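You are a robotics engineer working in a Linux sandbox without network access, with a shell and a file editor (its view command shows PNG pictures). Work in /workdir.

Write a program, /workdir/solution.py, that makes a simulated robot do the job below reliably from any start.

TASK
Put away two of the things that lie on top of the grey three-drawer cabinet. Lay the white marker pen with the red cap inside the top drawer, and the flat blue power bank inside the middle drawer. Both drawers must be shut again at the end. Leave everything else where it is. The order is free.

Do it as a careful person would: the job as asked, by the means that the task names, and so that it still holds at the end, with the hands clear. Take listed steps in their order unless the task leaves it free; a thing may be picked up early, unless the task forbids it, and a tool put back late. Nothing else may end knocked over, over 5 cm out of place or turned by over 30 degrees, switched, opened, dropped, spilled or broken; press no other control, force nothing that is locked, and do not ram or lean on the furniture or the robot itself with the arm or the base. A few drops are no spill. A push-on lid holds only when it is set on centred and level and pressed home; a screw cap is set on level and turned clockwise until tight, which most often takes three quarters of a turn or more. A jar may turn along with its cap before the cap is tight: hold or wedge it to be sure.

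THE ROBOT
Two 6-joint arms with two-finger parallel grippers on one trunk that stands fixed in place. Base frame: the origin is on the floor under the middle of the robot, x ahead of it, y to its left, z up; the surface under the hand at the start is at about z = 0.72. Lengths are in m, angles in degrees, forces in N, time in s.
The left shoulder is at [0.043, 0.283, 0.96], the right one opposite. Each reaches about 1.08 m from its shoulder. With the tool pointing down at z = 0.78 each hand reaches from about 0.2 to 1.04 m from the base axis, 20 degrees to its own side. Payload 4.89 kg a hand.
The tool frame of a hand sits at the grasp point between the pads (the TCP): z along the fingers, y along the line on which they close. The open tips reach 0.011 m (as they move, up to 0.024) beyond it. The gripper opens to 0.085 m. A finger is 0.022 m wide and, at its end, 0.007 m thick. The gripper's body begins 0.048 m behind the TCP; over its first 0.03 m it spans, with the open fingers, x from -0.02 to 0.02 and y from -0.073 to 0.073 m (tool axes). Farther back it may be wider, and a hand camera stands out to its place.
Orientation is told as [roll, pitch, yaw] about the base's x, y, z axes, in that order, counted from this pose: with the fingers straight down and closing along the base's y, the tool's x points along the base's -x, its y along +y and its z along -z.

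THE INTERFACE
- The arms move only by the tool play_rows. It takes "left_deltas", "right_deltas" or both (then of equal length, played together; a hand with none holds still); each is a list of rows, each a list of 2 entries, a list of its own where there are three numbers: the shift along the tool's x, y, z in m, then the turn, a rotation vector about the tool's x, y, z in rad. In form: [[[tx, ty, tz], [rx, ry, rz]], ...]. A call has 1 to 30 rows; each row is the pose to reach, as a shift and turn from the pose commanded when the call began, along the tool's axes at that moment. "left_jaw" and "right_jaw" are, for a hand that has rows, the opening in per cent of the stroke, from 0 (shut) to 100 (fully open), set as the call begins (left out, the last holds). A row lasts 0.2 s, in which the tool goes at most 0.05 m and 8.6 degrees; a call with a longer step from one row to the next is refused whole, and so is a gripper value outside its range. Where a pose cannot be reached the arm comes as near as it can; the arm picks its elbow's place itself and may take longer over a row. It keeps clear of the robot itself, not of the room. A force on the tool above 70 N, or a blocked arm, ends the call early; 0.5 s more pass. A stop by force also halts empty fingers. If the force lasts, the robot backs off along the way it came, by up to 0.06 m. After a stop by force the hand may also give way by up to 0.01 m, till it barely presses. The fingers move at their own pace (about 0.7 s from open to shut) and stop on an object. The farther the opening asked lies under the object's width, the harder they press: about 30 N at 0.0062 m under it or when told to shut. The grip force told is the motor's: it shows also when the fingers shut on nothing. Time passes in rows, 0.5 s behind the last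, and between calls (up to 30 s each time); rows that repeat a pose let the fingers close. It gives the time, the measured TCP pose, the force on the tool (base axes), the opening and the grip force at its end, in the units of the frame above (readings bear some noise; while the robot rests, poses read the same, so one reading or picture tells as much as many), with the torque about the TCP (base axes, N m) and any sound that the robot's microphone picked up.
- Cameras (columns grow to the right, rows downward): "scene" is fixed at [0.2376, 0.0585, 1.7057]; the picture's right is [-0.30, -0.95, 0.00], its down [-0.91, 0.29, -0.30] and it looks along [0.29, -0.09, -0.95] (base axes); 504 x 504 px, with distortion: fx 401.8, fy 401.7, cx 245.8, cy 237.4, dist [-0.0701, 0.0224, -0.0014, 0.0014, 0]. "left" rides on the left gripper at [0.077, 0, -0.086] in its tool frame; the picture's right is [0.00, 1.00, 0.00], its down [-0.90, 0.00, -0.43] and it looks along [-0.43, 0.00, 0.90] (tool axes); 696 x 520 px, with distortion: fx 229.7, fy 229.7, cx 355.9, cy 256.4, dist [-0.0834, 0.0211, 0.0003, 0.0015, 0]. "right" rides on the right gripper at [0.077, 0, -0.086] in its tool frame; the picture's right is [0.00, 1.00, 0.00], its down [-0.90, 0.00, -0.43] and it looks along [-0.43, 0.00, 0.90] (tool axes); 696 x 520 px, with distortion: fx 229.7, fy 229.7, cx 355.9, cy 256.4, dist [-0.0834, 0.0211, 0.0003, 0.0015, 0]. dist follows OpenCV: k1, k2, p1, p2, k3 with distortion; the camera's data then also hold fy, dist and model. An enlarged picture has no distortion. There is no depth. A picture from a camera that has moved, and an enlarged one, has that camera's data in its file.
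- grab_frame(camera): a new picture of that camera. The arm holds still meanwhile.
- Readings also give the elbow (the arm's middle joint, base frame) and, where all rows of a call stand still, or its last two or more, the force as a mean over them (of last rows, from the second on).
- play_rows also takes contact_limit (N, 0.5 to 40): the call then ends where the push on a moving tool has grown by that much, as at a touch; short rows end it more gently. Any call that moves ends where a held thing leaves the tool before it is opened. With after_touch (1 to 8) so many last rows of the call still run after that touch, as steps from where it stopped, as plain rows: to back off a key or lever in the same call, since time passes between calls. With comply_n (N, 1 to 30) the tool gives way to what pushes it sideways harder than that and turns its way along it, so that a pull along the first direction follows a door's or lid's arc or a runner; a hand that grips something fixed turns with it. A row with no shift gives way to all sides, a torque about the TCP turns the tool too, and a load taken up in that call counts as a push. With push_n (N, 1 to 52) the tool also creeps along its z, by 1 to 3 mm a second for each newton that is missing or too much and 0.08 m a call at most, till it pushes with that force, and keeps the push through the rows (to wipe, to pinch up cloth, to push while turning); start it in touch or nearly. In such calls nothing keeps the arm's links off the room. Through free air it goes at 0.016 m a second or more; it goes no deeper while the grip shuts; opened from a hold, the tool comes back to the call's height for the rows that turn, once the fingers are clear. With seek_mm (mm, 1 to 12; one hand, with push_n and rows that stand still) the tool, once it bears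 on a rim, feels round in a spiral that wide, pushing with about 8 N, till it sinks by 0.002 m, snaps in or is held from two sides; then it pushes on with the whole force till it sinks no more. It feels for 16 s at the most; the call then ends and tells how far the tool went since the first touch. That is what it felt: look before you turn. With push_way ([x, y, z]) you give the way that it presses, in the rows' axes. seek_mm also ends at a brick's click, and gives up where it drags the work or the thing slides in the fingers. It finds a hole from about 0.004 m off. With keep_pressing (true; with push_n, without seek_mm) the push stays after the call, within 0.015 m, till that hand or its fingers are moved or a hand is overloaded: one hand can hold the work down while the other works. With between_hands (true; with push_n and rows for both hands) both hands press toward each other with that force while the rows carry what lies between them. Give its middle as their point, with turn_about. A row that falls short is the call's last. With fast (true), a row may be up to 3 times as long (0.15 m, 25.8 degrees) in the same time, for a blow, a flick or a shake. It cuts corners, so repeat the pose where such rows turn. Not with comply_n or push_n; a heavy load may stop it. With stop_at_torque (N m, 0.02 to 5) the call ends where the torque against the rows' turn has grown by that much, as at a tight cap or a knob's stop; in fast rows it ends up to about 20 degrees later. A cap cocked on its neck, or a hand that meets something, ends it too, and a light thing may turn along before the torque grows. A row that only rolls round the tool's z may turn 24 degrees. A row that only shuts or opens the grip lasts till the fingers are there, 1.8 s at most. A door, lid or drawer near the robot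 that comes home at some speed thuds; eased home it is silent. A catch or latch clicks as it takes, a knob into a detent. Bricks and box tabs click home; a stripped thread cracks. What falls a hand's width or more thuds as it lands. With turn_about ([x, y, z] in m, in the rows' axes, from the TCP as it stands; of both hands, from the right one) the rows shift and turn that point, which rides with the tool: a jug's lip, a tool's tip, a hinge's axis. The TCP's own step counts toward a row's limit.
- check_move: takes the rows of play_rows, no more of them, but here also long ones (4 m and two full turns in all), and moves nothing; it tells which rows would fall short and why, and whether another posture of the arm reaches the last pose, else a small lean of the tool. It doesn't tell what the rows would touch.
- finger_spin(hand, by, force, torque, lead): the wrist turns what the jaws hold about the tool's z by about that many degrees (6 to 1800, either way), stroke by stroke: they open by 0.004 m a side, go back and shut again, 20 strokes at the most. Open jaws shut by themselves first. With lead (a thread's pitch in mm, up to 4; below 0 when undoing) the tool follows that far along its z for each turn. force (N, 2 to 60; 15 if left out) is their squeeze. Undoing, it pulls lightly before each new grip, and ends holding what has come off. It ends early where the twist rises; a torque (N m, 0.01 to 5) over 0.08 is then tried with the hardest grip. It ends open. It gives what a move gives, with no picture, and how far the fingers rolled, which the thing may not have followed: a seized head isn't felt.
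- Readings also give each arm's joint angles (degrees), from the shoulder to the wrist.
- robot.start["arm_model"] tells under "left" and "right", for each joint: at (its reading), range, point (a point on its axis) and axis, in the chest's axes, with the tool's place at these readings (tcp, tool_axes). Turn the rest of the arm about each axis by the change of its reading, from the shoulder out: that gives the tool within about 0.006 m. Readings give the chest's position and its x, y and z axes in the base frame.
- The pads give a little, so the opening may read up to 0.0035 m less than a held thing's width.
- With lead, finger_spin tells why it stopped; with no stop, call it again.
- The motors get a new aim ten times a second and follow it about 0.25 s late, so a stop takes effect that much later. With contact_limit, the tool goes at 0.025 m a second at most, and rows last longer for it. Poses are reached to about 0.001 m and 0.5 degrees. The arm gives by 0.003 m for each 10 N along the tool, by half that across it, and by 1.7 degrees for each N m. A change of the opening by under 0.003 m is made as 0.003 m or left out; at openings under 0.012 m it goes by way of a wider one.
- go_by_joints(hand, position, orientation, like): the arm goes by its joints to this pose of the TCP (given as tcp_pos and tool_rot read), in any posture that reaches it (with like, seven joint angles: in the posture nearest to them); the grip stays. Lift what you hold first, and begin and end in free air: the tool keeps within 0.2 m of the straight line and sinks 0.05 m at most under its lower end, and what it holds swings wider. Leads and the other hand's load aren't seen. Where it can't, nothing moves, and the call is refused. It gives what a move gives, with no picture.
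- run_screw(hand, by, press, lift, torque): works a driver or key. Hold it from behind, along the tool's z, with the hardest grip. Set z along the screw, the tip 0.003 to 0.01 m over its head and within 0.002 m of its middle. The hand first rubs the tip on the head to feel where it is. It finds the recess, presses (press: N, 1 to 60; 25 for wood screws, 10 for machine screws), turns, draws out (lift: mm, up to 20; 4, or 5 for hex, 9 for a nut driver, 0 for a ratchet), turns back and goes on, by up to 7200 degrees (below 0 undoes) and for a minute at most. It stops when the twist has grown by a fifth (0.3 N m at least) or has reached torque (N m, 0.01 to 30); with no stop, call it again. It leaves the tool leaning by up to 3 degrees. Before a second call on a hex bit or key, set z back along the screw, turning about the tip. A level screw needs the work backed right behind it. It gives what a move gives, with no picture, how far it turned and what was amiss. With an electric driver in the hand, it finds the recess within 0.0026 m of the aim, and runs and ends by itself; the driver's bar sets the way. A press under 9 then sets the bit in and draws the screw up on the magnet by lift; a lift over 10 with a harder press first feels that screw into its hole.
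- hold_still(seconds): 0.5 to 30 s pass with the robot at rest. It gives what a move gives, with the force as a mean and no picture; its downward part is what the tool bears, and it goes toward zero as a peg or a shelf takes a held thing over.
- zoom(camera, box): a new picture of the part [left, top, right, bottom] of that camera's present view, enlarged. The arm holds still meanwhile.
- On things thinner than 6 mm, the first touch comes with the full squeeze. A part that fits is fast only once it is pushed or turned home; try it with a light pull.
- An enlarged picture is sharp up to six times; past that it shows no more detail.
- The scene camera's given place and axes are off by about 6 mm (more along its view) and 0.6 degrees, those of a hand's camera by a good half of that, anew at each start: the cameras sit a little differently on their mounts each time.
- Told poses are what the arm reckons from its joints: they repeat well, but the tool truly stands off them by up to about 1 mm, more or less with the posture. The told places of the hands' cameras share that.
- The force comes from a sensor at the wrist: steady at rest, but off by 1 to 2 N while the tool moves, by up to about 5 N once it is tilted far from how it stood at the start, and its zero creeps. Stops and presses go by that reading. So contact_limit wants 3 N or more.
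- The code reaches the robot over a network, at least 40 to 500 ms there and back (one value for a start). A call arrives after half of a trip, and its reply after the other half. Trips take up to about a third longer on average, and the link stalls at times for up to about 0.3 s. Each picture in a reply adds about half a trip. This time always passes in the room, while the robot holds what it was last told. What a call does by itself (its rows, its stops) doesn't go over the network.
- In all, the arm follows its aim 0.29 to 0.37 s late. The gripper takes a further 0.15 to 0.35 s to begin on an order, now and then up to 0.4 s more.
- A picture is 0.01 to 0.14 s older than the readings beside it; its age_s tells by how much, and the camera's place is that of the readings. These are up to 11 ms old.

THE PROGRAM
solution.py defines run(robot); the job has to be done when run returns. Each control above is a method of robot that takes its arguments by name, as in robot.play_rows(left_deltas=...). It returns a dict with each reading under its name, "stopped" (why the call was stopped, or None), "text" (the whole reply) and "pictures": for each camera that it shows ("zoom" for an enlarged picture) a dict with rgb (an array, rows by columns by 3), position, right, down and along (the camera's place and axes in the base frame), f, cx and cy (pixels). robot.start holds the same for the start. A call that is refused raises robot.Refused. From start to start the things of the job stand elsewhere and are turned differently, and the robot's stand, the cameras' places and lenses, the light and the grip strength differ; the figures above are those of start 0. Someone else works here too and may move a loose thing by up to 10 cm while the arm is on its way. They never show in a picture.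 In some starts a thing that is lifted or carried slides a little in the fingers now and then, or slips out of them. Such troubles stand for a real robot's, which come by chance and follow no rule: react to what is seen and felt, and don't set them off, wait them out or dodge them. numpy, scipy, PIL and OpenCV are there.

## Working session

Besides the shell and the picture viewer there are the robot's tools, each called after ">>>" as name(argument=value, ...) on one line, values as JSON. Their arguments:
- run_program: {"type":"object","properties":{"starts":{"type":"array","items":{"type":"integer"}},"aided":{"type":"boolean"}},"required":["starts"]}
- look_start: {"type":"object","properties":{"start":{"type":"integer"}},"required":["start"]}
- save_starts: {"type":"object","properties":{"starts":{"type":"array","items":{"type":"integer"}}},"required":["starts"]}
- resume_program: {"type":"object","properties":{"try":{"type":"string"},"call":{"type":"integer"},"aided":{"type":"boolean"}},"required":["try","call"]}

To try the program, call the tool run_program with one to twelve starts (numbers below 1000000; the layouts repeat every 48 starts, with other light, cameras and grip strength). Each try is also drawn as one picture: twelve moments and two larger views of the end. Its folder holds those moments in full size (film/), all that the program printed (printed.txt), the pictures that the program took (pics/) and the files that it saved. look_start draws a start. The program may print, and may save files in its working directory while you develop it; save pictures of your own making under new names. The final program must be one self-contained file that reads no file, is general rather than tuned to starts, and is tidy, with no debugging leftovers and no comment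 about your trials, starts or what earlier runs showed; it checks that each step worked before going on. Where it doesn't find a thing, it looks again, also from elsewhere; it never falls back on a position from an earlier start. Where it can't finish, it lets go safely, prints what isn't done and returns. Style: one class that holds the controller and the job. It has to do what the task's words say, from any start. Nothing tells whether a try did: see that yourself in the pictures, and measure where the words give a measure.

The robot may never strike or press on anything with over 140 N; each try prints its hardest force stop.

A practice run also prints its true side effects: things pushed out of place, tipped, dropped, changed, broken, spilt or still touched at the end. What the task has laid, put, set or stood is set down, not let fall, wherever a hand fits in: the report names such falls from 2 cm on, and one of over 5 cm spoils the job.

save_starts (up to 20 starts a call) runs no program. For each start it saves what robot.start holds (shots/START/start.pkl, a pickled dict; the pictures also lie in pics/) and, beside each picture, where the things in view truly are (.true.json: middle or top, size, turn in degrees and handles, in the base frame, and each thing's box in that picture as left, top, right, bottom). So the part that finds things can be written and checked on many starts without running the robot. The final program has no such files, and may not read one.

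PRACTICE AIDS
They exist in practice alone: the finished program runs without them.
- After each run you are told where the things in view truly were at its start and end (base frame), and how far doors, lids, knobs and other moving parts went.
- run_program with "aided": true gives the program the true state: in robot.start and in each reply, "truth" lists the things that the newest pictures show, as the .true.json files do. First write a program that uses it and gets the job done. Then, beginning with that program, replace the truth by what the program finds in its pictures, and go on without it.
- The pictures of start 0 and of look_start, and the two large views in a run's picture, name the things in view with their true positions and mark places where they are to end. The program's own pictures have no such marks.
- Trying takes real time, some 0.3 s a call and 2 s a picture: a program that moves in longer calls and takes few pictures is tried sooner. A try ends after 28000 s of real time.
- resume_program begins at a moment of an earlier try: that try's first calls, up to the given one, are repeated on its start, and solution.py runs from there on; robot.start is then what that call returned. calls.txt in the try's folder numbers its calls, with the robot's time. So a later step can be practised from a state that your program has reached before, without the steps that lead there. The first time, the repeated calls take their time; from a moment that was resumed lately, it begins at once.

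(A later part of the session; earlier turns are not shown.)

```bash
sed -n 400,820p /workdir/solution.py
```

```text
        joints, spare = inverse_kinematics(hand, tools)
        near = spare > -0.002
        if near.any():
            room = self.clearance(hand, joints[near], opening, load, touching)
            spare[near] = np.minimum(spare[near], room)
        return spare

    def approach_slack(self, hand, tools, opening, surface, load=None):
        """Slack on the straight way down to working poses on a surface."""
        hovers = backed_off(tools, surface.hover)
        spare = self.slack(hand, tools, opening, load, surface)
        for share, touching in ((0.3, surface), (0.7, None), (1, None)):
            near = spare > 0
            between = tools[near] + share * (hovers[near] - tools[near])
            spare[near] = spare[near].clip(max=self.slack(hand, between, opening, load, touching))
        return spare

    def effort(self, hand, tools):
        """The largest turn of a joint on the way to each tool pose."""
        return abs(inverse_kinematics(hand, tools)[0] - self.joints(hand)).max(-1)

    def shelter(self, hand, joints):
        """How safely a thing that slipped from the fingers would land on the top or in a drawer."""
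        tools = inv(self.cabinet) @ forward_kinematics(hand, joints)[0]
        x, y, z = np.moveaxis(tools[..., :3, 3], -1, 0)
        front = INNER_FRONT + max(drawer.travel for drawer in self.drawers.values())
        half = np.where(x < FRONT, HALF_WIDTH, INNER_HALF)
        return np.min([x - BACK, front - x, half - abs(y), TOP + 0.22 - z], 0)

    def search_route(self, hand, start, goal, opening, load, shelter, margin):
        """Joint angles to pass on a free way to the goal, from a lazily checked road map."""
        other = self.joints(OTHER[hand])

        def room(joints):
            gaps = self.clearance(hand, joints, opening, load, other=other)
            return np.where(self.shelter(hand, joints) < shelter, -1, gaps)

        @cache
        def free(a, b):
            steps = 3 + int(abs(nodes[a] - nodes[b]) @ (1, 1, 1, 1, 0.3, 0.3))
            return room(np.linspace(nodes[a], nodes[b], steps)).min() >= min(needed[a], needed[b])

        count, draw = 700, self.random
        blend = start + draw.uniform(-0.3, 1.3, (count, 1)).clip(0, 1) * (goal - start)
        spread = draw.choice([0, 0.15, 0.4, 1], (count, 1))
        tools = forward_kinematics(hand, blend + spread * draw.normal(0, 15, (count, 6)))[0]
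        tools[:, :3, 3] += spread * draw.normal(0, 0.1, (count, 3))
        tools[:, 2, 3] += 0.5 * draw.random(count) ** 2
        nodes, spare = inverse_kinematics(hand, tools)
        nodes = np.vstack([start, goal, nodes[(spare > 0) & (room(nodes) > margin)][:200]])
        needed = np.minimum(room(nodes) - 0.002, margin)
        places = forward_kinematics(hand, nodes)[0][:, :3, 3]
        cost = 2 + cdist(nodes, nodes) / 15 + cdist(places, places) / FREE
        far = cost.argsort(1).argsort(1) > 20
        cost[far & far.T] = np.inf
        way, blocked = [0, 1], not free(0, 1)
        while blocked:
            previous = dijkstra(cost, indices=1, return_predecessors=True)[1]
            if previous[0] < 0:
                return None
            way = [0]
            while way[-1] != 1:
                way.append(previous[way[-1]])
            blocked = [(a, b) for a, b in zip(way, way[1:]) if not free(a, b)]
            for a, b in blocked:
                cost[a, b] = cost[b, a] = np.inf
        short = [0]
        while short[-1] != 1:
            short.append(next(b for b in way[::-1] if free(short[-1], b)))
        return nodes[short]

    def route(self, hand, start, goal, opening, load=None):
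        """A free way, with as much room as can be had; a load stays low over the furniture."""
        at_ends = self.shelter(hand, np.array([start, goal])).min() - 0.01
        sheltered = [] if load is None else [min(at_ends, 0.07), min(at_ends, 0.02)]
        for shelter, margin in product(sheltered + [-np.inf], (0.012, 0.006, 0.002)):
            way = self.search_route(hand, start, goal, opening, load, shelter, margin)
            if way is not None:
                return way
        raise RuntimeError(f"no free way for the {hand} arm")

    # ---- Moving

    def play(self, hand, poses, opening=None, **options):
        """One call through the given tool poses; tells whether it was stopped early."""
        shifts, turns = split(inv(self.tool(hand)) @ poses)
        options[f"{hand}_deltas"] = np.stack([shifts, turns], 1).tolist()
        if opening is not None:
            options[f"{hand}_jaw"] = float(100 * opening / STROKE)
        self.state = self.robot.play_rows(**options)
        return bool(self.state["stopped"])

    def wait(self, seconds):
        self.state = self.robot.hold_still(seconds=seconds)

    def set_jaws(self, hand, opening):
        self.play(hand, self.tool(hand)[None], opening)

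    def follow(self, hand, path, step, opening=None, **options):
        """Follow path(0..1), easing in and out; tells whether a touch ended a guarded move."""
        poses = path(np.linspace(0, 1, 41))
        shifts, turns = split(inv(poses[:-1]) @ poses[1:])
        turn_step = np.radians(7.5) * min(1, step / LADEN)
        shifts, turns = norm(shifts, axis=-1), norm(turns, axis=-1)
        length = 40 * max(shifts.max() / step, turns.max() / turn_step)
        pieces = int(max(length / 27, turns.sum() / 2.6)) + 1
        rows = np.arange(1, int(length / pieces) + 4)
        progress = np.minimum(np.minimum(rows, rows[::-1]), 3).cumsum()
        for piece in range(pieces):
            shares = (piece + progress / progress[-1]) / pieces
            if self.play(hand, path(shares), opening, **options):
                if "contact_limit" in options:
                    return True
                raise RuntimeError(self.state["stopped"])
        shift, turn = split(inv(poses[-1]) @ self.tool(hand))
        if not options and (norm(shift) > 0.008 or norm(turn) > 0.06):
            raise RuntimeError(f"the {hand} arm fell short")
        return False

    def line(self, hand, goal, step, opening=None, **options):
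        start = self.tool(hand)
        shift, turn = split(inv(start) @ goal)
        return self.follow(hand, lambda s: start @ pose(s[:, None] * shift, s[:, None] * turn),
                           step, opening, **options)

    def press(self, hand, direction, move=(0, 0, 0)):
        """Bear lightly on what the hand touches, while it moves by so much."""
        tool = self.tool(hand)
        self.line(hand, pose(move) @ tool, 0.009, push_n=8,
                  push_way=(direction @ tool[:3, :3]).tolist())

    def travel(self, hand, way, step, opening=None):
        way[0] = inverse_kinematics(hand, self.tool(hand))[0]
        for a, b in zip(way, way[1:]):
            self.follow(hand, lambda s: forward_kinematics(hand, a + s[:, None] * (b - a))[0],
                        step, opening)

    def go_to_joints(self, hand, goal, opening=None):
        widest = max(self.opening(hand), opening or 0)
        self.travel(hand, self.route(hand, self.joints(hand), goal, widest), FREE, opening)

    def park(self, hand):
        if abs(self.joints(hand) - PARKED).max() > 3:
            self.go_to_joints(hand, PARKED)

    def go_to(self, hand, goal, opening=None):
        """Bring one hand to a pose through free air, with the other out of the way."""
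        self.park(OTHER[hand])
        self.hand = hand
        self.go_to_joints(hand, inverse_kinematics(hand, goal)[0], opening)

    # ---- Seeing

    def camera_pose(self, view):
        error = self.mount_error.get(view.camera, np.zeros(6))
        return view.told @ pose(error[:3], error[3:])

    def past_fingers(self, hand, points):
        """Whether points, in the frame of a hand's camera, are in sight past the open gripper."""
        eye, rays = self.mount[hand][:3, 3], points @ self.mount[hand][:3, :3].T
        _, y, z = np.moveaxis(eye + rays * eye[0] / np.maximum(-rays[..., :1], 1e-6), -1, 0)
        return (z > 0.031) | ((abs(y) < 0.033) & (z > -0.028))

    def take_picture(self, camera, box=None):
        self.wait(0.5)
        if box is None:
            picture = self.robot.grab_frame(camera=camera)["pictures"][camera]
        else:
            picture = self.robot.zoom(camera=camera, box=box)["pictures"]["zoom"]
        self.views.append(self.make_view(camera, picture))
        return self.views[-1]

    def search_cabinet(self):
        """Rough pose of the cabinet: the rectangle of its size with the most edge along it."""
        cell, count = 0.005, 400
        axis = (np.arange(count) - count / 2) * cell
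        middle = np.array([0.7, 0, TOP])
        plane = middle + vector(axis[:, None], axis, 0)
        fields = []
        for view in self.views[-6:]:
            points = apply(inv(self.camera_pose(view)), plane)
            flat = sample(cv2.GaussianBlur(view.colour, (0, 0), 0.7), to_pixels(view, points))
            gradient = (cv2.Sobel(flat, -1, 0, 1) + 1j * cv2.Sobel(flat, -1, 1, 0)) / 8
            valid = ndimage.binary_erosion(in_picture(view, points), iterations=2)
            fields.append(valid * (gradient**2).sum(-1) / ((abs(gradient) ** 2).sum(-1) + 0.0012))
        long, wide = round((FRONT - BACK) / 2 / cell), round(HALF_WIDTH / cell)
        found = []
        for yaw in np.arange(0, 180, 1.5):
            turn, sides = cv2.getRotationMatrix2D((count / 2, count / 2), -yaw, 1), 0
            for field in fields:
                aligned = (field * np.exp(-2j * np.radians(yaw))).real.astype(np.float32)
                aligned = cv2.warpAffine(aligned, turn, (count, count))
                ends = ndimage.maximum_filter1d(cv2.blur(aligned, (2 * wide, 1)), 5, axis=0)
                flanks = ndimage.maximum_filter1d(cv2.blur(-aligned, (1, 2 * long)), 5, axis=1)
                sides += np.clip([np.roll(ends, long, 0), np.roll(ends, -long, 0),
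                                  np.roll(flanks, wide, 1), np.roll(flanks, -wide, 1)], 0, None)
            score = cv2.GaussianBlur(np.sqrt(sides).mean(0), (0, 0), 1)
            i, j = np.unravel_index(score.argmax(), score.shape)
            found.append((score[i, j], pose(middle * (1, 1, 0), UP * np.radians(yaw))
                          @ pose((axis[i], axis[j], 0))))
        centre = max(found, key=lambda item: item[0])[1]
        if centre[:3, 0] @ centre[:3, 3] > 0:
            centre = centre @ pose(turn=UP * np.pi)
        return centre @ pose(AHEAD * -(BACK + FRONT) / 2)

    def search_mount(self, hand):
        """Rough shift of a hand's camera on its mount, from the dark outline of the gripper."""
        view, edges = self.lens[hand], apply(inv(self.mount[hand]), GRIPPER_EDGES)
        offsets, steps = np.arange(-30, 30.1, 0.5), np.linspace(-0.012, 0.012, 25)
        normals, gradients = edge_profiles(view, edges, offsets)
        shifts, middles = vector(*combinations(steps, steps, steps)), edges.mean(1)
        moved = to_pixels(view, middles - shifts[:, None]) - to_pixels(view, middles)
        score = sum(np.interp(offset, offsets, np.tanh(gradient.mean(-1) / 0.1))
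                    for offset, gradient in zip((moved * normals).sum(-1).T, gradients))
        return np.r_[shifts[(score - (norm(shifts, axis=-1) / 0.012) ** 2).argmax()], 0, 0, 0]

    def fit_outlines(self, reaches):
        """Fit the cabinet's pose and the cameras' mounts to the edges of the top and the fingers.

        Tells what share of the top's outline the newest picture shows where it should be.
        """
        views = [view for view in self.views if view.camera in SIDE]
        views, offsets, guess = views[:2] + views[2:][-6:], np.arange(-30, 30.1, 0.5), self.cabinet
        spread = np.r_[0.02, 0.02, 0.03, np.tile(np.repeat([0.004, 0.009], 3), 2)]

        def adopt(values):
            self.cabinet = guess @ pose((*values[:2], 0), UP * values[2])
            self.mount_error = dict(zip(SIDE, values[3:].reshape(2, 6)))

        def edges(view):
            to_camera = inv(self.camera_pose(view))
            tool = view.told @ inv(self.mount[view.camera])
            return np.concatenate([apply(to_camera @ self.cabinet, OUTLINE),
                                   apply(to_camera @ tool, GRIPPER_EDGES)])

        def measure(view, reach):
            ends = edges(view)
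            gripper = np.arange(len(ends)) >= len(OUTLINE)
            used = (in_picture(view, ends).all(1)
                    & (gripper | self.past_fingers(view.camera, ends).all(1)))
            if not used.any():
                return None
            normals, gradients = edge_profiles(view, ends[used], offsets)
            middles, strength = ends[used].mean(1), norm(gradients, axis=-1) * view.focal[0] / 400
            window = np.where(gripper[used], 0.001, reach / 2) / norm(middles, axis=-1)
            window = np.maximum(window * view.focal[0], 1.5)[:, None]
            peaks = strength >= ndimage.maximum_filter1d(strength, 3, axis=1)
            likely = peaks * np.tanh(strength / 0.04) * np.exp(-0.5 * (offsets / window) ** 2)
            best = likely.argmax(1).clip(1, len(offsets) - 2)
            a, b, c = (strength[np.arange(len(best)), best + k] for k in (-1, 0, 1))
            offset = offsets[best] + ((a - c) / np.minimum(a - 2 * b + c, -1e-6)).clip(-1, 1) / 4
            return Record(view=view, used=used, normals=normals, weights=np.tanh(b / 0.03),
                          pixels=to_pixels(view, middles) + normals * offset[:, None])

        def misfit(seen):
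            expected = to_pixels(seen.view, edges(seen.view)[seen.used].mean(1))
            return ((expected - seen.pixels) * seen.normals).sum(-1) * 230 / seen.view.focal[0]

        def residuals(values, measured, scale):
            adopt(values)
            errors = np.concatenate([misfit(seen) * seen.weights for seen in measured]) / scale
            robust = np.sign(errors) * np.sqrt(np.log1p(errors**2)) * scale
            return np.r_[2 * robust, values / spread]

        values = np.r_[0, 0, 0, self.mount_error["left"], self.mount_error["right"]]
        for reach in reaches:
            measured = [seen for seen in (measure(view, reach) for view in views) if seen]
            values = least_squares(residuals, values, x_scale=spread, max_nfev=12,
                                   args=(measured, 120 * reach)).x
            adopt(values)
        newest = measured[-1]
        outline = newest.used[:len(OUTLINE)].sum()
        return ((abs(misfit(newest)) < 1) & (newest.weights > 0.3))[:outline].sum() / len(OUTLINE)

    def rectify(self, view, surface, height):
        """The picture on a surface's cells at some height, relative to the surface's own colour."""
        points = apply(self.surface_frame(surface), surface.cells + UP * height)
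        camera = self.camera_pose(view)
        local = apply(inv(camera), points)
        to_cabinet = inv(self.cabinet)
        seen = (in_picture(view, local) & self.past_fingers(view.camera, local)
                & ~hidden((to_cabinet @ camera)[:3, 3], apply(to_cabinet, points), self.solids()))
        colour = sample(view.colour, to_pixels(view, local))
        if seen.any():
            saturation = np.ptp(colour[seen], axis=-1)
            colour -= np.median(colour[seen][saturation <= np.median(saturation)], 0)
        return colour, seen

    def find_clutter(self, view, surface):
        """Which cells of a surface are seen, and whether each is bare, faint or solid."""
        colour, seen = self.rectify(view, surface, 0.004)
        seen = ndimage.binary_erosion(seen, iterations=3, border_value=1)
        colour = cv2.GaussianBlur(colour, (0, 0), 0.8)
        shade = colour.mean(-1)
        solid = (np.ptp(colour, axis=-1) > 0.3) | (shade < -1)
        edge = np.hypot(cv2.Sobel(shade, -1, 0, 1), cv2.Sobel(shade, -1, 1, 0)) / 8 > 0.035
        edge[:3] = edge[-3:] = edge[:, :3] = edge[:, -3:] = False
        labels, count = ndimage.label((solid | edge) & seen)
        marks = (np.bincount(labels.ravel()) > 12)[labels] & (labels > 0)
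        anything = cv2.morphologyEx(marks.astype(np.uint8), cv2.MORPH_CLOSE, disc(0.018)) > 0
        return seen, anything * np.where(solid, SOLID, FAINT)

    def match(self, view, surface, thing):
        """Pose of a thing in a surface's frame, by its colour patches, and how well these fit."""
        colour, seen = self.rectify(view, surface, thing.height / 2)
        seen = ndimage.binary_erosion(seen).astype(np.float32)
        red, green, blue = np.moveaxis(colour, -1, 0)
        around = cv2.resize(ndimage.median_filter(green[::4, ::4], 9), green.shape[::-1])
        cues = dict(red=(red - np.maximum(green, blue) - 0.2) / 0.35,
                    blue=(blue - np.maximum(red, green) - 0.1) / 0.25,
                    white=(colour.min(-1) - around + 0.25) / 0.6)
        x, y = combinations(*(np.linspace(-1, 1, int(size / 0.003) + 7) * (size / 2 + 0.009)
                              for size in (thing.length, thing.width)))
        maps, weights = [], []
        for name, spans in thing.patches.items():
            depth = np.max([np.minimum(x - low, high - x) for low, high in spans], 0)
            depth = np.minimum(depth, thing.width / 2 - abs(y))
            weight = np.tanh(depth / 0.003) * (depth > -0.0095)
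            weights.append(weight / weight.clip(0).sum())
            maps.append(cv2.GaussianBlur((cues[name].clip(0, 1) - 0.5) * seen, (0, 0), 1) * seen)

        def under(field, guesses):
            points = apply(pose(guesses * (1, 1, 0), guesses * UP), vector(x, y, 0))
            return sample(field, ((points[..., :2] - surface.cells[0, 0, :2]) / CELL)[..., ::-1])

        def score(guesses):
            return sum(under(cue, guesses) @ weight for cue, weight in zip(maps, weights))

        def refine(guesses):
            steps = vector(*combinations(*[np.linspace(-1, 1, 5)] * 3)) * (0.006, 0.006, 0.12)
            for scale in (1, 1, 0.5, 0.25, 0.1):
                guesses = guesses[score(guesses).argmax()] + steps * scale
            return guesses[score(guesses).argmax()]

        spots = surface.cells[::3, ::3][maps[0][::3, ::3] > 0]
        if not len(spots):
            return None, 0
        spots = spots[::len(spots) // 150 + 1]
        yaw, index = combinations(np.radians(np.arange(0, 360, 10)), np.arange(len(spots)))
        lead = x @ weights[0].clip(0)
        guesses = spots[index] + vector(-lead * np.cos(yaw), -lead * np.sin(yaw), yaw)
        guesses = np.array([refine(sector) for sector in np.split(guesses, 6)])
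        best = guesses[score(guesses).argmax()]
        visible = under(seen, best[None])[0]
        filled = (under(maps[0], best[None])[0] + visible / 2) @ weights[0]
        return pose(best * (1, 1, 0), best * UP), filled / max(visible @ weights[0].clip(0), 0.9)

    def examine(self, view, surface, thing, close=False):
        """Update a surface's clutter from a picture; tells whether the thing lies there.

        Faint marks next to the thing are its shadow, unless they were there before it, and new
        marks in a close view of a drawer are the hand's shadow.
        """
        seen, clutter = self.find_clutter(view, surface)
        if close and surface is not self.top:
            clutter = np.minimum(clutter, surface.clutter)
        surface.clutter[seen] = clutter[seen]
        clutter, (lie, fit) = surface.clutter, self.match(view, surface, thing)
        if fit > thing.least_fit:
            thing.surface, thing.lie = surface, lie
            half = thing.length / 2, thing.width / 2
            outside = abs(apply(inv(lie), surface.cells)[..., :2]) - half
            own = np.where((clutter == SOLID) | surface.marked, 0.009, 0.022)
            clutter = np.where(norm(outside.clip(0), axis=-1) < own, BARE, clutter)
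        elif surface is not self.top:
            surface.marked[seen] = ndimage.binary_dilation(clutter != BARE, iterations=4)[seen]
        self.map_obstacles(surface, clutter)
        return fit > thing.least_fit

    def choose_view(self, surface, hands):
        """A hand and a tool pose, unlike the last ones, that show much of a surface from above."""
        count, draw = 2500, self.random
        back, front, _, half = surface.area
        if surface is not self.top:
            back = min(FRONT + 0.01 - surface.travel, front)
        grid = vector(*combinations(np.linspace(back, front, 10), np.linspace(-half, half, 10)), 0)
        points, to_cabinet = apply(self.surface_frame(surface), grid), inv(self.cabinet)
        lean = np.sqrt(draw.random(count)) * 0.75
        bearing, roll = draw.uniform(0, 2 * np.pi, (2, count))
        axes = (pose(turn=vector(np.cos(bearing), np.sin(bearing), 0) * lean[:, None])
                @ pointing(roll, 0))[:, :3, :3]
        eyes = points.mean(0) - axes[..., 2] * draw.uniform(0.35, 0.62, (count, 1))
        rays = eyes[:, None] - points
        distance = norm(rays, axis=-1)
        quality = rays[..., 2] / distance**1.3 * ~hidden(
            apply(to_cabinet, eyes), apply(to_cabinet, points), self.solids())
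        options = []
        for hand in hands:
            tools = rigid(eyes, axes) @ pose(-self.mount[hand][:3, 3])
            stale = sum((axes[..., 0] @ last[:3, 0] + 0.3).clip(0)
                        for last in surface.looks[hand][-1:])
            local = apply(inv(tools @ self.mount[hand]), points)
            shown = in_picture(self.lens[hand], local) & self.past_fingers(hand, local)
            score = ((quality * shown).mean(-1) - 0.0006 * self.effort(hand, tools) - 0.15 * stale
                     + 0.1 * (hand == self.hand))
            score[self.slack(hand, tools, STROKE) < 0.025] = -np.inf
            options.append((score.max(), hand, tools[score.argmax()]))
        score, hand, tool = max(options, key=lambda option: option[0])
        if score == -np.inf:
            raise RuntimeError(f"no view of the {surface.name}")
        surface.looks[hand].append(tool)
        return hand, tool, points

    def survey(self, surface, hands=tuple(SIDE)):
        """An enlarged picture of a whole surface."""
        hand, tool, points = self.choose_view(surface, hands)
        self.go_to(hand, tool, STROKE)
        lens = self.lens[hand]
        pixels = to_pixels(lens, apply(inv(tool @ self.mount[hand]), points))
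        box = np.r_[np.maximum(pixels.min(0) - 28, 0), np.minimum(pixels.max(0) + 28, lens.size)]
        return self.take_picture(hand, box.astype(int).tolist())

    def confirm_cabinet(self, hands=tuple(SIDE)):
        """Look at the top from another place; tells whether its outline is where it should be."""
        self.survey(self.top, hands)
        return self.fit_outlines((0.025, 0.015, 0.008, 0.004)) > 0.45

    def find_cabinet(self):
        """Find the cabinet, from other places if need be, and refine its pose with both hands."""
        self.mount_error = {hand: self.search_mount(hand) for hand in SIDE}
        for heading in (None, -30, 0, -55):
```

```bash
sed -n 820,1231p /workdir/solution.py
```

```text
        for heading in (None, -30, 0, -55):
            if heading is not None:
                for hand in SIDE:
                    self.go_to_joints(hand, np.array([heading, -5, 85, 55, 90, 0]), STROKE)
                for camera in self.lens:
                    self.take_picture(camera)
            self.cabinet = self.search_cabinet()
            self.fit_outlines((0.02, 0.012, 0.006))
            if self.confirm_cabinet():
                for hand in (self.hand, OTHER[self.hand], OTHER[self.hand]):
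                    self.attempt(self.confirm_cabinet, [hand])
                return
        raise RuntimeError("the cabinet was not found")

    def find_thing(self, thing, surfaces):
        """Look for a thing on each of the surfaces, from several places if need be."""
        for _ in range(3):
            for surface in surfaces:
                if self.examine(self.survey(surface), surface, thing):
                    return
        raise RuntimeError(f"the {thing.name} was not found")

    def look_closely(self, hand, thing):
        if not self.examine(self.take_picture(hand), thing.surface, thing, close=True):
            raise RuntimeError(f"the {thing.name} is not under the hand")

    # ---- Drawers

    def drawer_holds(self, drawer):
        """Ways to hold a shut drawer: its bar from above and in front, or its panel's top edge."""
        holds = []
        for y, lean, swing, flip in zip(*combinations(
                (-0.02, 0, 0.02), range(35, 72, 6), range(-40, 41, 10), (90, -90))):
            tool = (pose((0, y, drawer.handle), ACROSS * np.radians(lean))
                    @ pointing(*np.radians([flip, swing])) @ pose(UP * (0.014 - tip_reach(BAR))))
            holds.append((tool, BAR, abs(lean - 45) + abs(swing) + 200 * abs(y)))
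        for y, swing, flip in zip(*combinations((-0.16, 0, 0.16), range(-45, 46, 15), (90, -90))):
            tool = (pose((FRONT - PANEL / 2, y, drawer.panel[1]))
                    @ pointing(*np.radians([flip, swing])) @ pose(UP * (0.017 - tip_reach(PANEL))))
            holds.append((tool, PANEL, 10 + abs(swing)))
        tools, widths, awkward = map(np.array, zip(*holds))
        return self.cabinet @ tools, widths, awkward

    def choose_hold(self, drawer, goal):
        """The hand and hold that take a drawer farthest toward the goal, and the travel reached."""
        tools, widths, awkward = self.drawer_holds(drawer)
        start, options = drawer.travel, []
        for hand in SIDE:
            alive, room = np.arange(len(tools)), np.ones(len(tools))
            reached = np.full(len(tools), start)
            for travel in np.linspace(start, goal, int(abs(goal - start) / 0.02) + 2):
                drawer.travel = travel
                moved = pose(self.cabinet[:3, 0] * travel) @ tools[alive]
                spare = np.minimum(self.slack(hand, moved, 0.04, touching=drawer),
                                   self.slack(hand, moved @ pose(UP * -0.06), 0.04))
                alive = alive[spare > 0]
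                reached[alive], room[alive] = travel, np.minimum(room[alive], spare[spare > 0])
            drawer.travel = start
            effort = self.effort(hand, pose(self.cabinet[:3, 0] * start) @ tools)
            score = (abs(reached - start) + 0.1 * (reached == goal)
                     + (reached != start) * room.clip(0, 0.015)
                     - 0.0002 * awkward - 0.00005 * effort + 0.01 * (hand == self.hand))
            best = score.argmax()
            options.append((score[best], hand, tools[best], widths[best], reached[best]))
        return max(options, key=lambda option: option[0])[1:]

    def shift_drawer(self, drawer, hand, hold, width, goal):
        """Take hold of a drawer, move it to the given travel and let go."""
        axis = self.cabinet[:3, 0]
        grip = pose(axis * drawer.travel) @ hold
        self.go_to(hand, grip @ pose(UP * -0.06), width + 0.024)
        try:
            self.line(hand, grip @ pose(UP * -0.03), GENTLE)
            if self.line(hand, grip, FEELING, contact_limit=8):
                raise RuntimeError(f"the fingers met something at the {drawer.name}")
            self.set_jaws(hand, 0)
            if not self.holds(hand, width):
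                raise RuntimeError(f"no hold on the {drawer.name}")
            self.run_drawer(drawer, hand, width, goal)
        finally:
            self.set_jaws(hand, width + 0.024)
            self.line(hand, self.tool(hand) @ pose(UP * -0.06), LADEN)

    def run_drawer(self, drawer, hand, width, goal):
        """Move a held drawer along its runners, slowly out of its catch and slowly home."""
        axis, ajar, clicked = self.cabinet[:3, 0], 0.02, False
        origin = pose(axis * -drawer.travel) @ self.tool(hand)
        was_shut, drawer.shut = drawer.shut, False
        try:
            if was_shut:
                self.line(hand, pose(axis * 0.012) @ origin, FEELING)
            if goal or drawer.travel > ajar:
                self.line(hand, pose(axis * max(goal, ajar)) @ origin, GENTLE, comply_n=12)
            if not goal:
                self.line(hand, pose(axis * -ajar) @ origin, FEELING, contact_limit=12)
                clicked = "heard: click" in self.state["text"]
                self.press(hand, -axis)
        finally:
            drawer.travel = max(axis @ (self.tool(hand) - origin)[:3, 3], 0)
        if not self.holds(hand, width):
            raise RuntimeError(f"the hold on the {drawer.name} slipped")
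        if not goal and (clicked or drawer.travel < 0.003):
            drawer.travel, drawer.shut = 0.0, True

    def move_drawer(self, drawer, goal):
        """Open a drawer to about the given travel, or shut it, changing hold as need be."""
        drawer.layers = []
        for _ in range(6):
            if drawer.travel > goal - 0.025 if goal else drawer.shut:
                return
            hand, hold, width, reached = self.choose_hold(drawer, goal)
            if reached != goal and abs(reached - drawer.travel) < 0.015:
                break
            if not self.attempt(self.shift_drawer, drawer, hand, hold, width, reached):
                self.confirm_cabinet()
        if not (drawer.travel > goal / 2 if goal else drawer.shut):
            raise RuntimeError(f"the {drawer.name} could not be moved")

    # ---- Things

    @staticmethod
    def grip_on(thing, tilt, shift):
        """Tool pose in a thing's frame, with the pads' lowest corner just above its underside."""
        tilt, reach = np.radians(tilt), tip_reach(thing.width)
        height = 0.002 + reach * np.cos(tilt) + PAD * abs(np.sin(tilt))
        along = shift - (reach - PAD) * np.sin(tilt)
        return pose(vector(along, 0, height)) @ pointing(0 * tilt, tilt)

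    def load_spheres(self, thing, grip):
        return np.c_[apply(inv(grip), thing.balls), np.full(len(thing.balls), thing.height / 2)]

    def footprint_room(self, thing, surface, lies):
        """Room around a thing at these poses on a surface, to the clutter and the edges."""
        balls = apply(lies, thing.balls)
        back, front, _, half = surface.area
        x, y, _ = np.moveaxis(balls, -1, 0)
        gaps = x - back, front - x, half - abs(y), self.clutter_distance(surface, balls)
        return np.min(gaps, (0, -1)) - thing.height / 2

    def plan_picks(self, thing, lies):
        """All ways to grip a thing at each of the given poses; a skewed grip squares it up."""
        picks, surface = [], thing.surface
        gap = max(thing.opening - 2 * self.leeway, thing.width + 0.012)
        for hand, skew in product(SIDE, thing.skews):
            index, tilt, shift, turn, flip = combinations(
                np.arange(len(lies)), TILTS, thing.shifts, sorted({-skew, skew}), (0, np.pi))
            squared_up = (lies[index] @ pose(turn=vector(0, 0, flip))
                          @ pose(vector(shift, 0, 0), vector(0, 0, np.radians(turn)))
                          @ pose(vector(-shift, 0, 0)))
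            tools = self.surface_frame(surface) @ squared_up @ self.grip_on(thing, tilt, shift)
            slant = np.radians(skew)
            opening = min(gap / np.cos(slant) + 0.028 * np.tan(slant), STROKE)
            spare = self.approach_slack(hand, tools, opening, surface)
            if skew:
                spare = np.minimum(spare, self.footprint_room(thing, surface, squared_up) + 0.005)
            tried = sum(norm(tools[:, :3, 3] - miss, axis=-1) < 0.015 for miss in thing.misses)
            score = (spare.clip(max=0.012) - 0.0001 * np.maximum(-tilt, 2 * tilt) - 0.00015 * skew
                     - thing.balance * abs(shift) - 0.00002 * self.effort(hand, tools)
                     - 0.02 * tried)
            picks += [Record(hand=hand, index=index[k], tilt=tilt[k], shift=shift[k], tool=tools[k],
                             opening=opening, score=score[k]) for k in np.flatnonzero(spare > 0)]
        return picks

    def free_spots(self, thing, surface):
        """Poses at which a thing would lie clear of all else on a surface, and their room."""
        places = surface.cells[::5, ::5].reshape(-1, 3)
        if thing.fell_at is not None:
            places = places[norm(places - thing.fell_at, axis=-1) > 0.06]
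        spots, rooms = [], []
        for yaw in np.radians(np.arange(0, 360, 15)):
            lies = pose(places, UP * yaw)
            room = self.footprint_room(thing, surface, lies).clip(max=0.03)
            best = np.argsort(-room - 0.008 * self.random.random(len(room)))[:30]
            spots.append(lies[best[room[best] > 0.003]])
            rooms.append(room[best[room[best] > 0.003]])
        return np.concatenate(spots), np.concatenate(rooms)

    def plan_place(self, thing, pick, surface, spots, rooms):
        """The best of the spots at which to lay down a thing that is gripped like this, or None."""
        if not len(spots):
            return None
        grip = self.grip_on(thing, pick.tilt, pick.shift)
        tools = self.surface_frame(surface) @ spots @ grip
        spare = self.approach_slack(pick.hand, tools, min(thing.width + 0.016, STROKE), surface,
                                    self.load_spheres(thing, grip))
        effort = abs(inverse_kinematics(pick.hand, tools)[0]
                     - inverse_kinematics(pick.hand, pick.tool)[0]).max(-1)
        score = np.where(spare > 0, spare.clip(max=0.015) + 0.5 * rooms - 0.00003 * effort, -np.inf)
        return Record(tool=tools[score.argmax()], score=score.max()) if spare.max() > 0 else None

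    def plan_transfer(self, thing, surface, lies, penalties=0):
        """The best pick, among the given poses of a thing, for which there is a place too."""
        spots, rooms = self.free_spots(thing, surface)
        penalties = np.broadcast_to(penalties, len(lies))
        picks, places, plans = self.plan_picks(thing, lies), {}, []
        for pick in sorted(picks, key=lambda pick: penalties[pick.index] - pick.score):
            kind = (pick.hand, pick.tilt, pick.shift)
            if kind not in places and (not plans or len(places) < 12):
                places[kind] = self.plan_place(thing, pick, surface, spots, rooms)
            place = places.get(kind)
            if place is None and thing.surface is surface and self.leeway == LEEWAYS[-1]:
                place = Record(tool=pick.tool, score=-0.05)
            if place is not None:
                pick.place = place.tool
                pick.total = pick.score + place.score - penalties[pick.index]
                plans.append(pick)
        return max(plans, key=lambda plan: plan.total, default=None)

    def plan_slide(self, thing, drawer):
        """How to slide a flat thing, under the finger tips, to where it can be picked up."""
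        surface, steps = thing.surface, np.arange(0.02, 0.26, 0.01)
        bearing = np.radians(np.arange(0, 360, 15))[:, None]
        moves = vector(np.cos(bearing) * steps, np.sin(bearing) * steps, 0)
        room = self.footprint_room(thing, surface, pose(moves) @ thing.lie)
        room = np.minimum.accumulate(room, 1)
        free = room > min(0.004, self.footprint_room(thing, surface, thing.lie) - 0.002)
        if not free.any():
            return None
        moves, room = moves[free], room[free]
        penalties = 0.04 * norm(moves, axis=-1) - 0.5 * room.clip(max=0.015)
        pick = self.plan_transfer(thing, drawer, pose(moves) @ thing.lie, penalties)
        if pick is None:
            return None
        frame, options = self.surface_frame(surface), []
        move = frame[:3, :3] @ moves[pick.index]
        tilt, heading, x, y = combinations(np.radians([0, -15, -30, -40, -48]), bearing,
                                           (-0.03, 0, 0.03), (-0.015, 0, 0.015))
        lowest_corner = vector(PAD * np.sign(tilt), 0, tip_reach(0))
        tools = (frame @ thing.lie @ pose(vector(x, y, thing.height)) @ pointing(heading, tilt)
                 @ pose(-lowest_corner))
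        for hand in SIDE:
            spare = np.min([self.approach_slack(hand, pose(move * share) @ tools, 0, surface)
                            for share in (0, 0.5, 1)], 0)
            score = spare.clip(max=0.015) - 0.005 * abs(tilt) - 0.3 * np.hypot(x, y)
            options += [Record(hand=hand, tool=tools[k], move=move, place=None, score=score[k],
                               total=pick.total) for k in np.flatnonzero(spare > 0)]
        return max(options, key=lambda option: option.score, default=None)

    def slide(self, thing, plan):
        """Set the shut fingers on a thing, press lightly and draw it along."""
        hand = plan.hand
        self.line(hand, plan.hover, LADEN, 0)
        self.line(hand, pose(UP * 0.015) @ plan.tool, GENTLE)
        try:
            if not self.line(hand, pose(UP * -0.008) @ plan.tool, FEELING * 0.6, contact_limit=5):
                raise RuntimeError(f"the fingers missed the {thing.name}")
            if self.tool(hand)[2, 3] > plan.tool[2, 3] + 0.006 and not thing.propped:
                thing.propped = True
                raise RuntimeError(f"the {thing.name} rests on something")
            self.press(hand, -UP)
            self.press(hand, -UP, plan.move)
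        finally:
            self.line(hand, pose(UP * 0.01) @ self.tool(hand), GENTLE)
            self.line(hand, backed_off(self.tool(hand), 0.07), LADEN, STROKE)

    def transfer(self, thing, plan, drawer):
        """Pick up a thing that lies under the hand and lay it down in the drawer."""
        hand, hover = plan.hand, plan.hover
        ends = inverse_kinematics(hand, np.array([hover, backed_off(plan.place, drawer.hover)]))[0]
        load = self.load_spheres(thing, self.grip_on(thing, plan.tilt, plan.shift))
        way = self.route(hand, *ends, thing.width, load)
        self.line(hand, hover, LADEN, plan.opening)
        self.line(hand, plan.tool + 0.3 * (hover - plan.tool), GENTLE)
        self.line(hand, plan.tool, FEELING, contact_limit=6)
        if self.tool(hand)[2, 3] < plan.tool[2, 3] + (0.013 if thing.propped else 0.008):
            self.set_jaws(hand, 0)
        if not self.holds(hand, thing.width):
            self.set_jaws(hand, plan.opening)
            self.line(hand, hover, LADEN)
            thing.misses.append(plan.tool[:3, 3])
            raise RuntimeError(f"the fingers missed the {thing.name}")
        thing.laid, thing.propped, thing.fell_at, thing.misses = False, False, None, []
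        try:
            self.line(hand, hover, GENTLE)
            self.check_load(hand, thing)
            self.travel(hand, way, LADEN)
            self.check_load(hand, thing)
            self.lay_down(hand, thing, plan.place, drawer)
        except (RuntimeError, self.robot.Refused):
            self.let_go(hand, thing, hover)
            raise
        thing.laid = True

    def check_load(self, hand, thing):
        if not self.holds(hand, thing.width):
            raise RuntimeError(f"the {thing.name} slipped from the fingers")

    def lay_down(self, hand, thing, place, surface):
        """Lower a held thing until it touches, open the fingers and draw back."""
        hover = backed_off(place, surface.hover)
        self.line(hand, place + 0.035 / surface.hover * (hover - place), GENTLE)
        for force in (4, 10):
            self.line(hand, pose(UP * -0.005) @ place, FEELING, contact_limit=force)
            self.check_load(hand, thing)
            if self.tool(hand)[2, 3] < place[2, 3] + 0.004:
                break
        self.set_jaws(hand, min(thing.width + 0.016, STROKE))
        self.line(hand, hover, LADEN)

    def let_go(self, hand, thing, refuge):
        """After a mishap, set down whatever the hand still holds, and lift the hand clear."""
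        self.wait(1.5)
        holding = self.opening(hand) > 0.008
        if holding and self.shelter(hand, self.joints(hand)) < 0:
            self.go_to(hand, refuge)
        start = self.tool(hand)
        if holding:
            self.line(hand, pose(UP * (DRAWERS["middle"]["floor"] - start[2, 3])) @ start, FEELING,
                      contact_limit=5)
            self.set_jaws(hand, min(thing.width + 0.016, STROKE))
            self.line(hand, start, LADEN)
        rise = pose(UP * np.linspace(0, 0.15, 16)[:, None]) @ start
        self.line(hand, rise[self.slack(hand, rise, STROKE).clip(max=0.005).argmax()], LADEN)

    def plan_step(self, thing, drawer):
        """A transfer, or a slide if that clearly helps; if need be, closer to other things.

        A thing that is propped on another would drag it along, so it is slid only as a last resort.
        """
        rather_grip = thing.propped and len(thing.misses) < 3
        for may_slide, leeway in product([False, True] if rather_grip else [True], LEEWAYS):
            self.leeway = leeway
            plan = self.plan_transfer(thing, drawer, thing.lie[None])
            if thing.slides and may_slide and (plan is None or plan.score < 0):
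                slide = self.plan_slide(thing, drawer)
                if plan is None or (slide and slide.total > plan.total + 0.008):
                    plan = slide
            if plan is not None:
                break
        self.leeway = 0
        if plan is None:
            raise RuntimeError(f"no way to grip the {thing.name}")
        plan.hover = backed_off(plan.tool, thing.surface.hover)
        return plan

    def go_above(self, thing, drawer):
        """Bring a hand above a thing and look at it again; gives the plan for it as it lies now."""
        plan = self.plan_step(thing, drawer)
        for looks_left in (2, 1, 0):
            self.go_to(plan.hand, plan.hover, STROKE)
            if not looks_left:
                break
            self.look_closely(plan.hand, thing)
            plan = self.plan_step(thing, drawer)
            shift, turn = split(inv(self.tool(plan.hand)) @ plan.hover)
            if norm(shift) < 0.05 and norm(turn) < 0.5:
                break
        return plan

    def work_on(self, thing, drawer):
        """Transfer a thing to the drawer, after sliding it within reach if need be."""
        for _ in range(3):
            plan = self.go_above(thing, drawer)
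            if plan.place is not None:
                return self.transfer(thing, plan, drawer)
            self.slide(thing, plan)
            self.look_closely(plan.hand, thing)

    def put_away(self, thing, drawer):
        """Bring a thing into its open drawer, and see that it lies there.

        One that has slipped and fallen into the drawer is taken up again and laid on a fresh spot.
        """
        self.examine(self.survey(drawer), drawer, thing)
        for tries_left in range(6, -1, -1):
            self.find_thing(thing, (drawer, self.top) if thing.laid else (self.top, drawer))
            if thing.surface is drawer and thing.laid:
                return
            if thing.surface is drawer and thing.fell_at is None:
                thing.fell_at = thing.lie[:3, 3]
            if tries_left:
                self.attempt(self.work_on, thing, drawer)
        raise RuntimeError(f"the {thing.name} could not be put away")

    # ---- The job

    def attempt(self, step, *arguments):
        """Tells whether a step worked."""
        try:
            step(*arguments)
        except (RuntimeError, self.robot.Refused) as trouble:
            print(f"Trouble: {trouble}.")
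            return False
        return True

    def stow(self, thing):
        """Shut any other drawer, open the thing's own and lay the thing in."""
        drawer = self.drawers[thing.drawer]
        for other in self.drawers.values():
            if other is not drawer:
                self.move_drawer(other, 0)
        self.move_drawer(drawer, drawer.pull)
        self.put_away(thing, drawer)

    def run(self):
        waiting = list(self.things)
        if self.attempt(self.find_cabinet):
            for _ in range(2):
                waiting = [thing for thing in waiting if not self.attempt(self.stow, thing)]
            for drawer in self.drawers.values():
                self.attempt(self.move_drawer, drawer, 0)
            for hand in SIDE:
                self.attempt(self.park, hand)
        for thing in waiting:
            print(f"Not done: the {thing.name} is not laid in the {thing.drawer} drawer.")
        for drawer in self.drawers.values():
            if not drawer.shut:
                print(f"Not done: the {drawer.name} is not shut.")


def run(robot):
    Job(robot).run()
```

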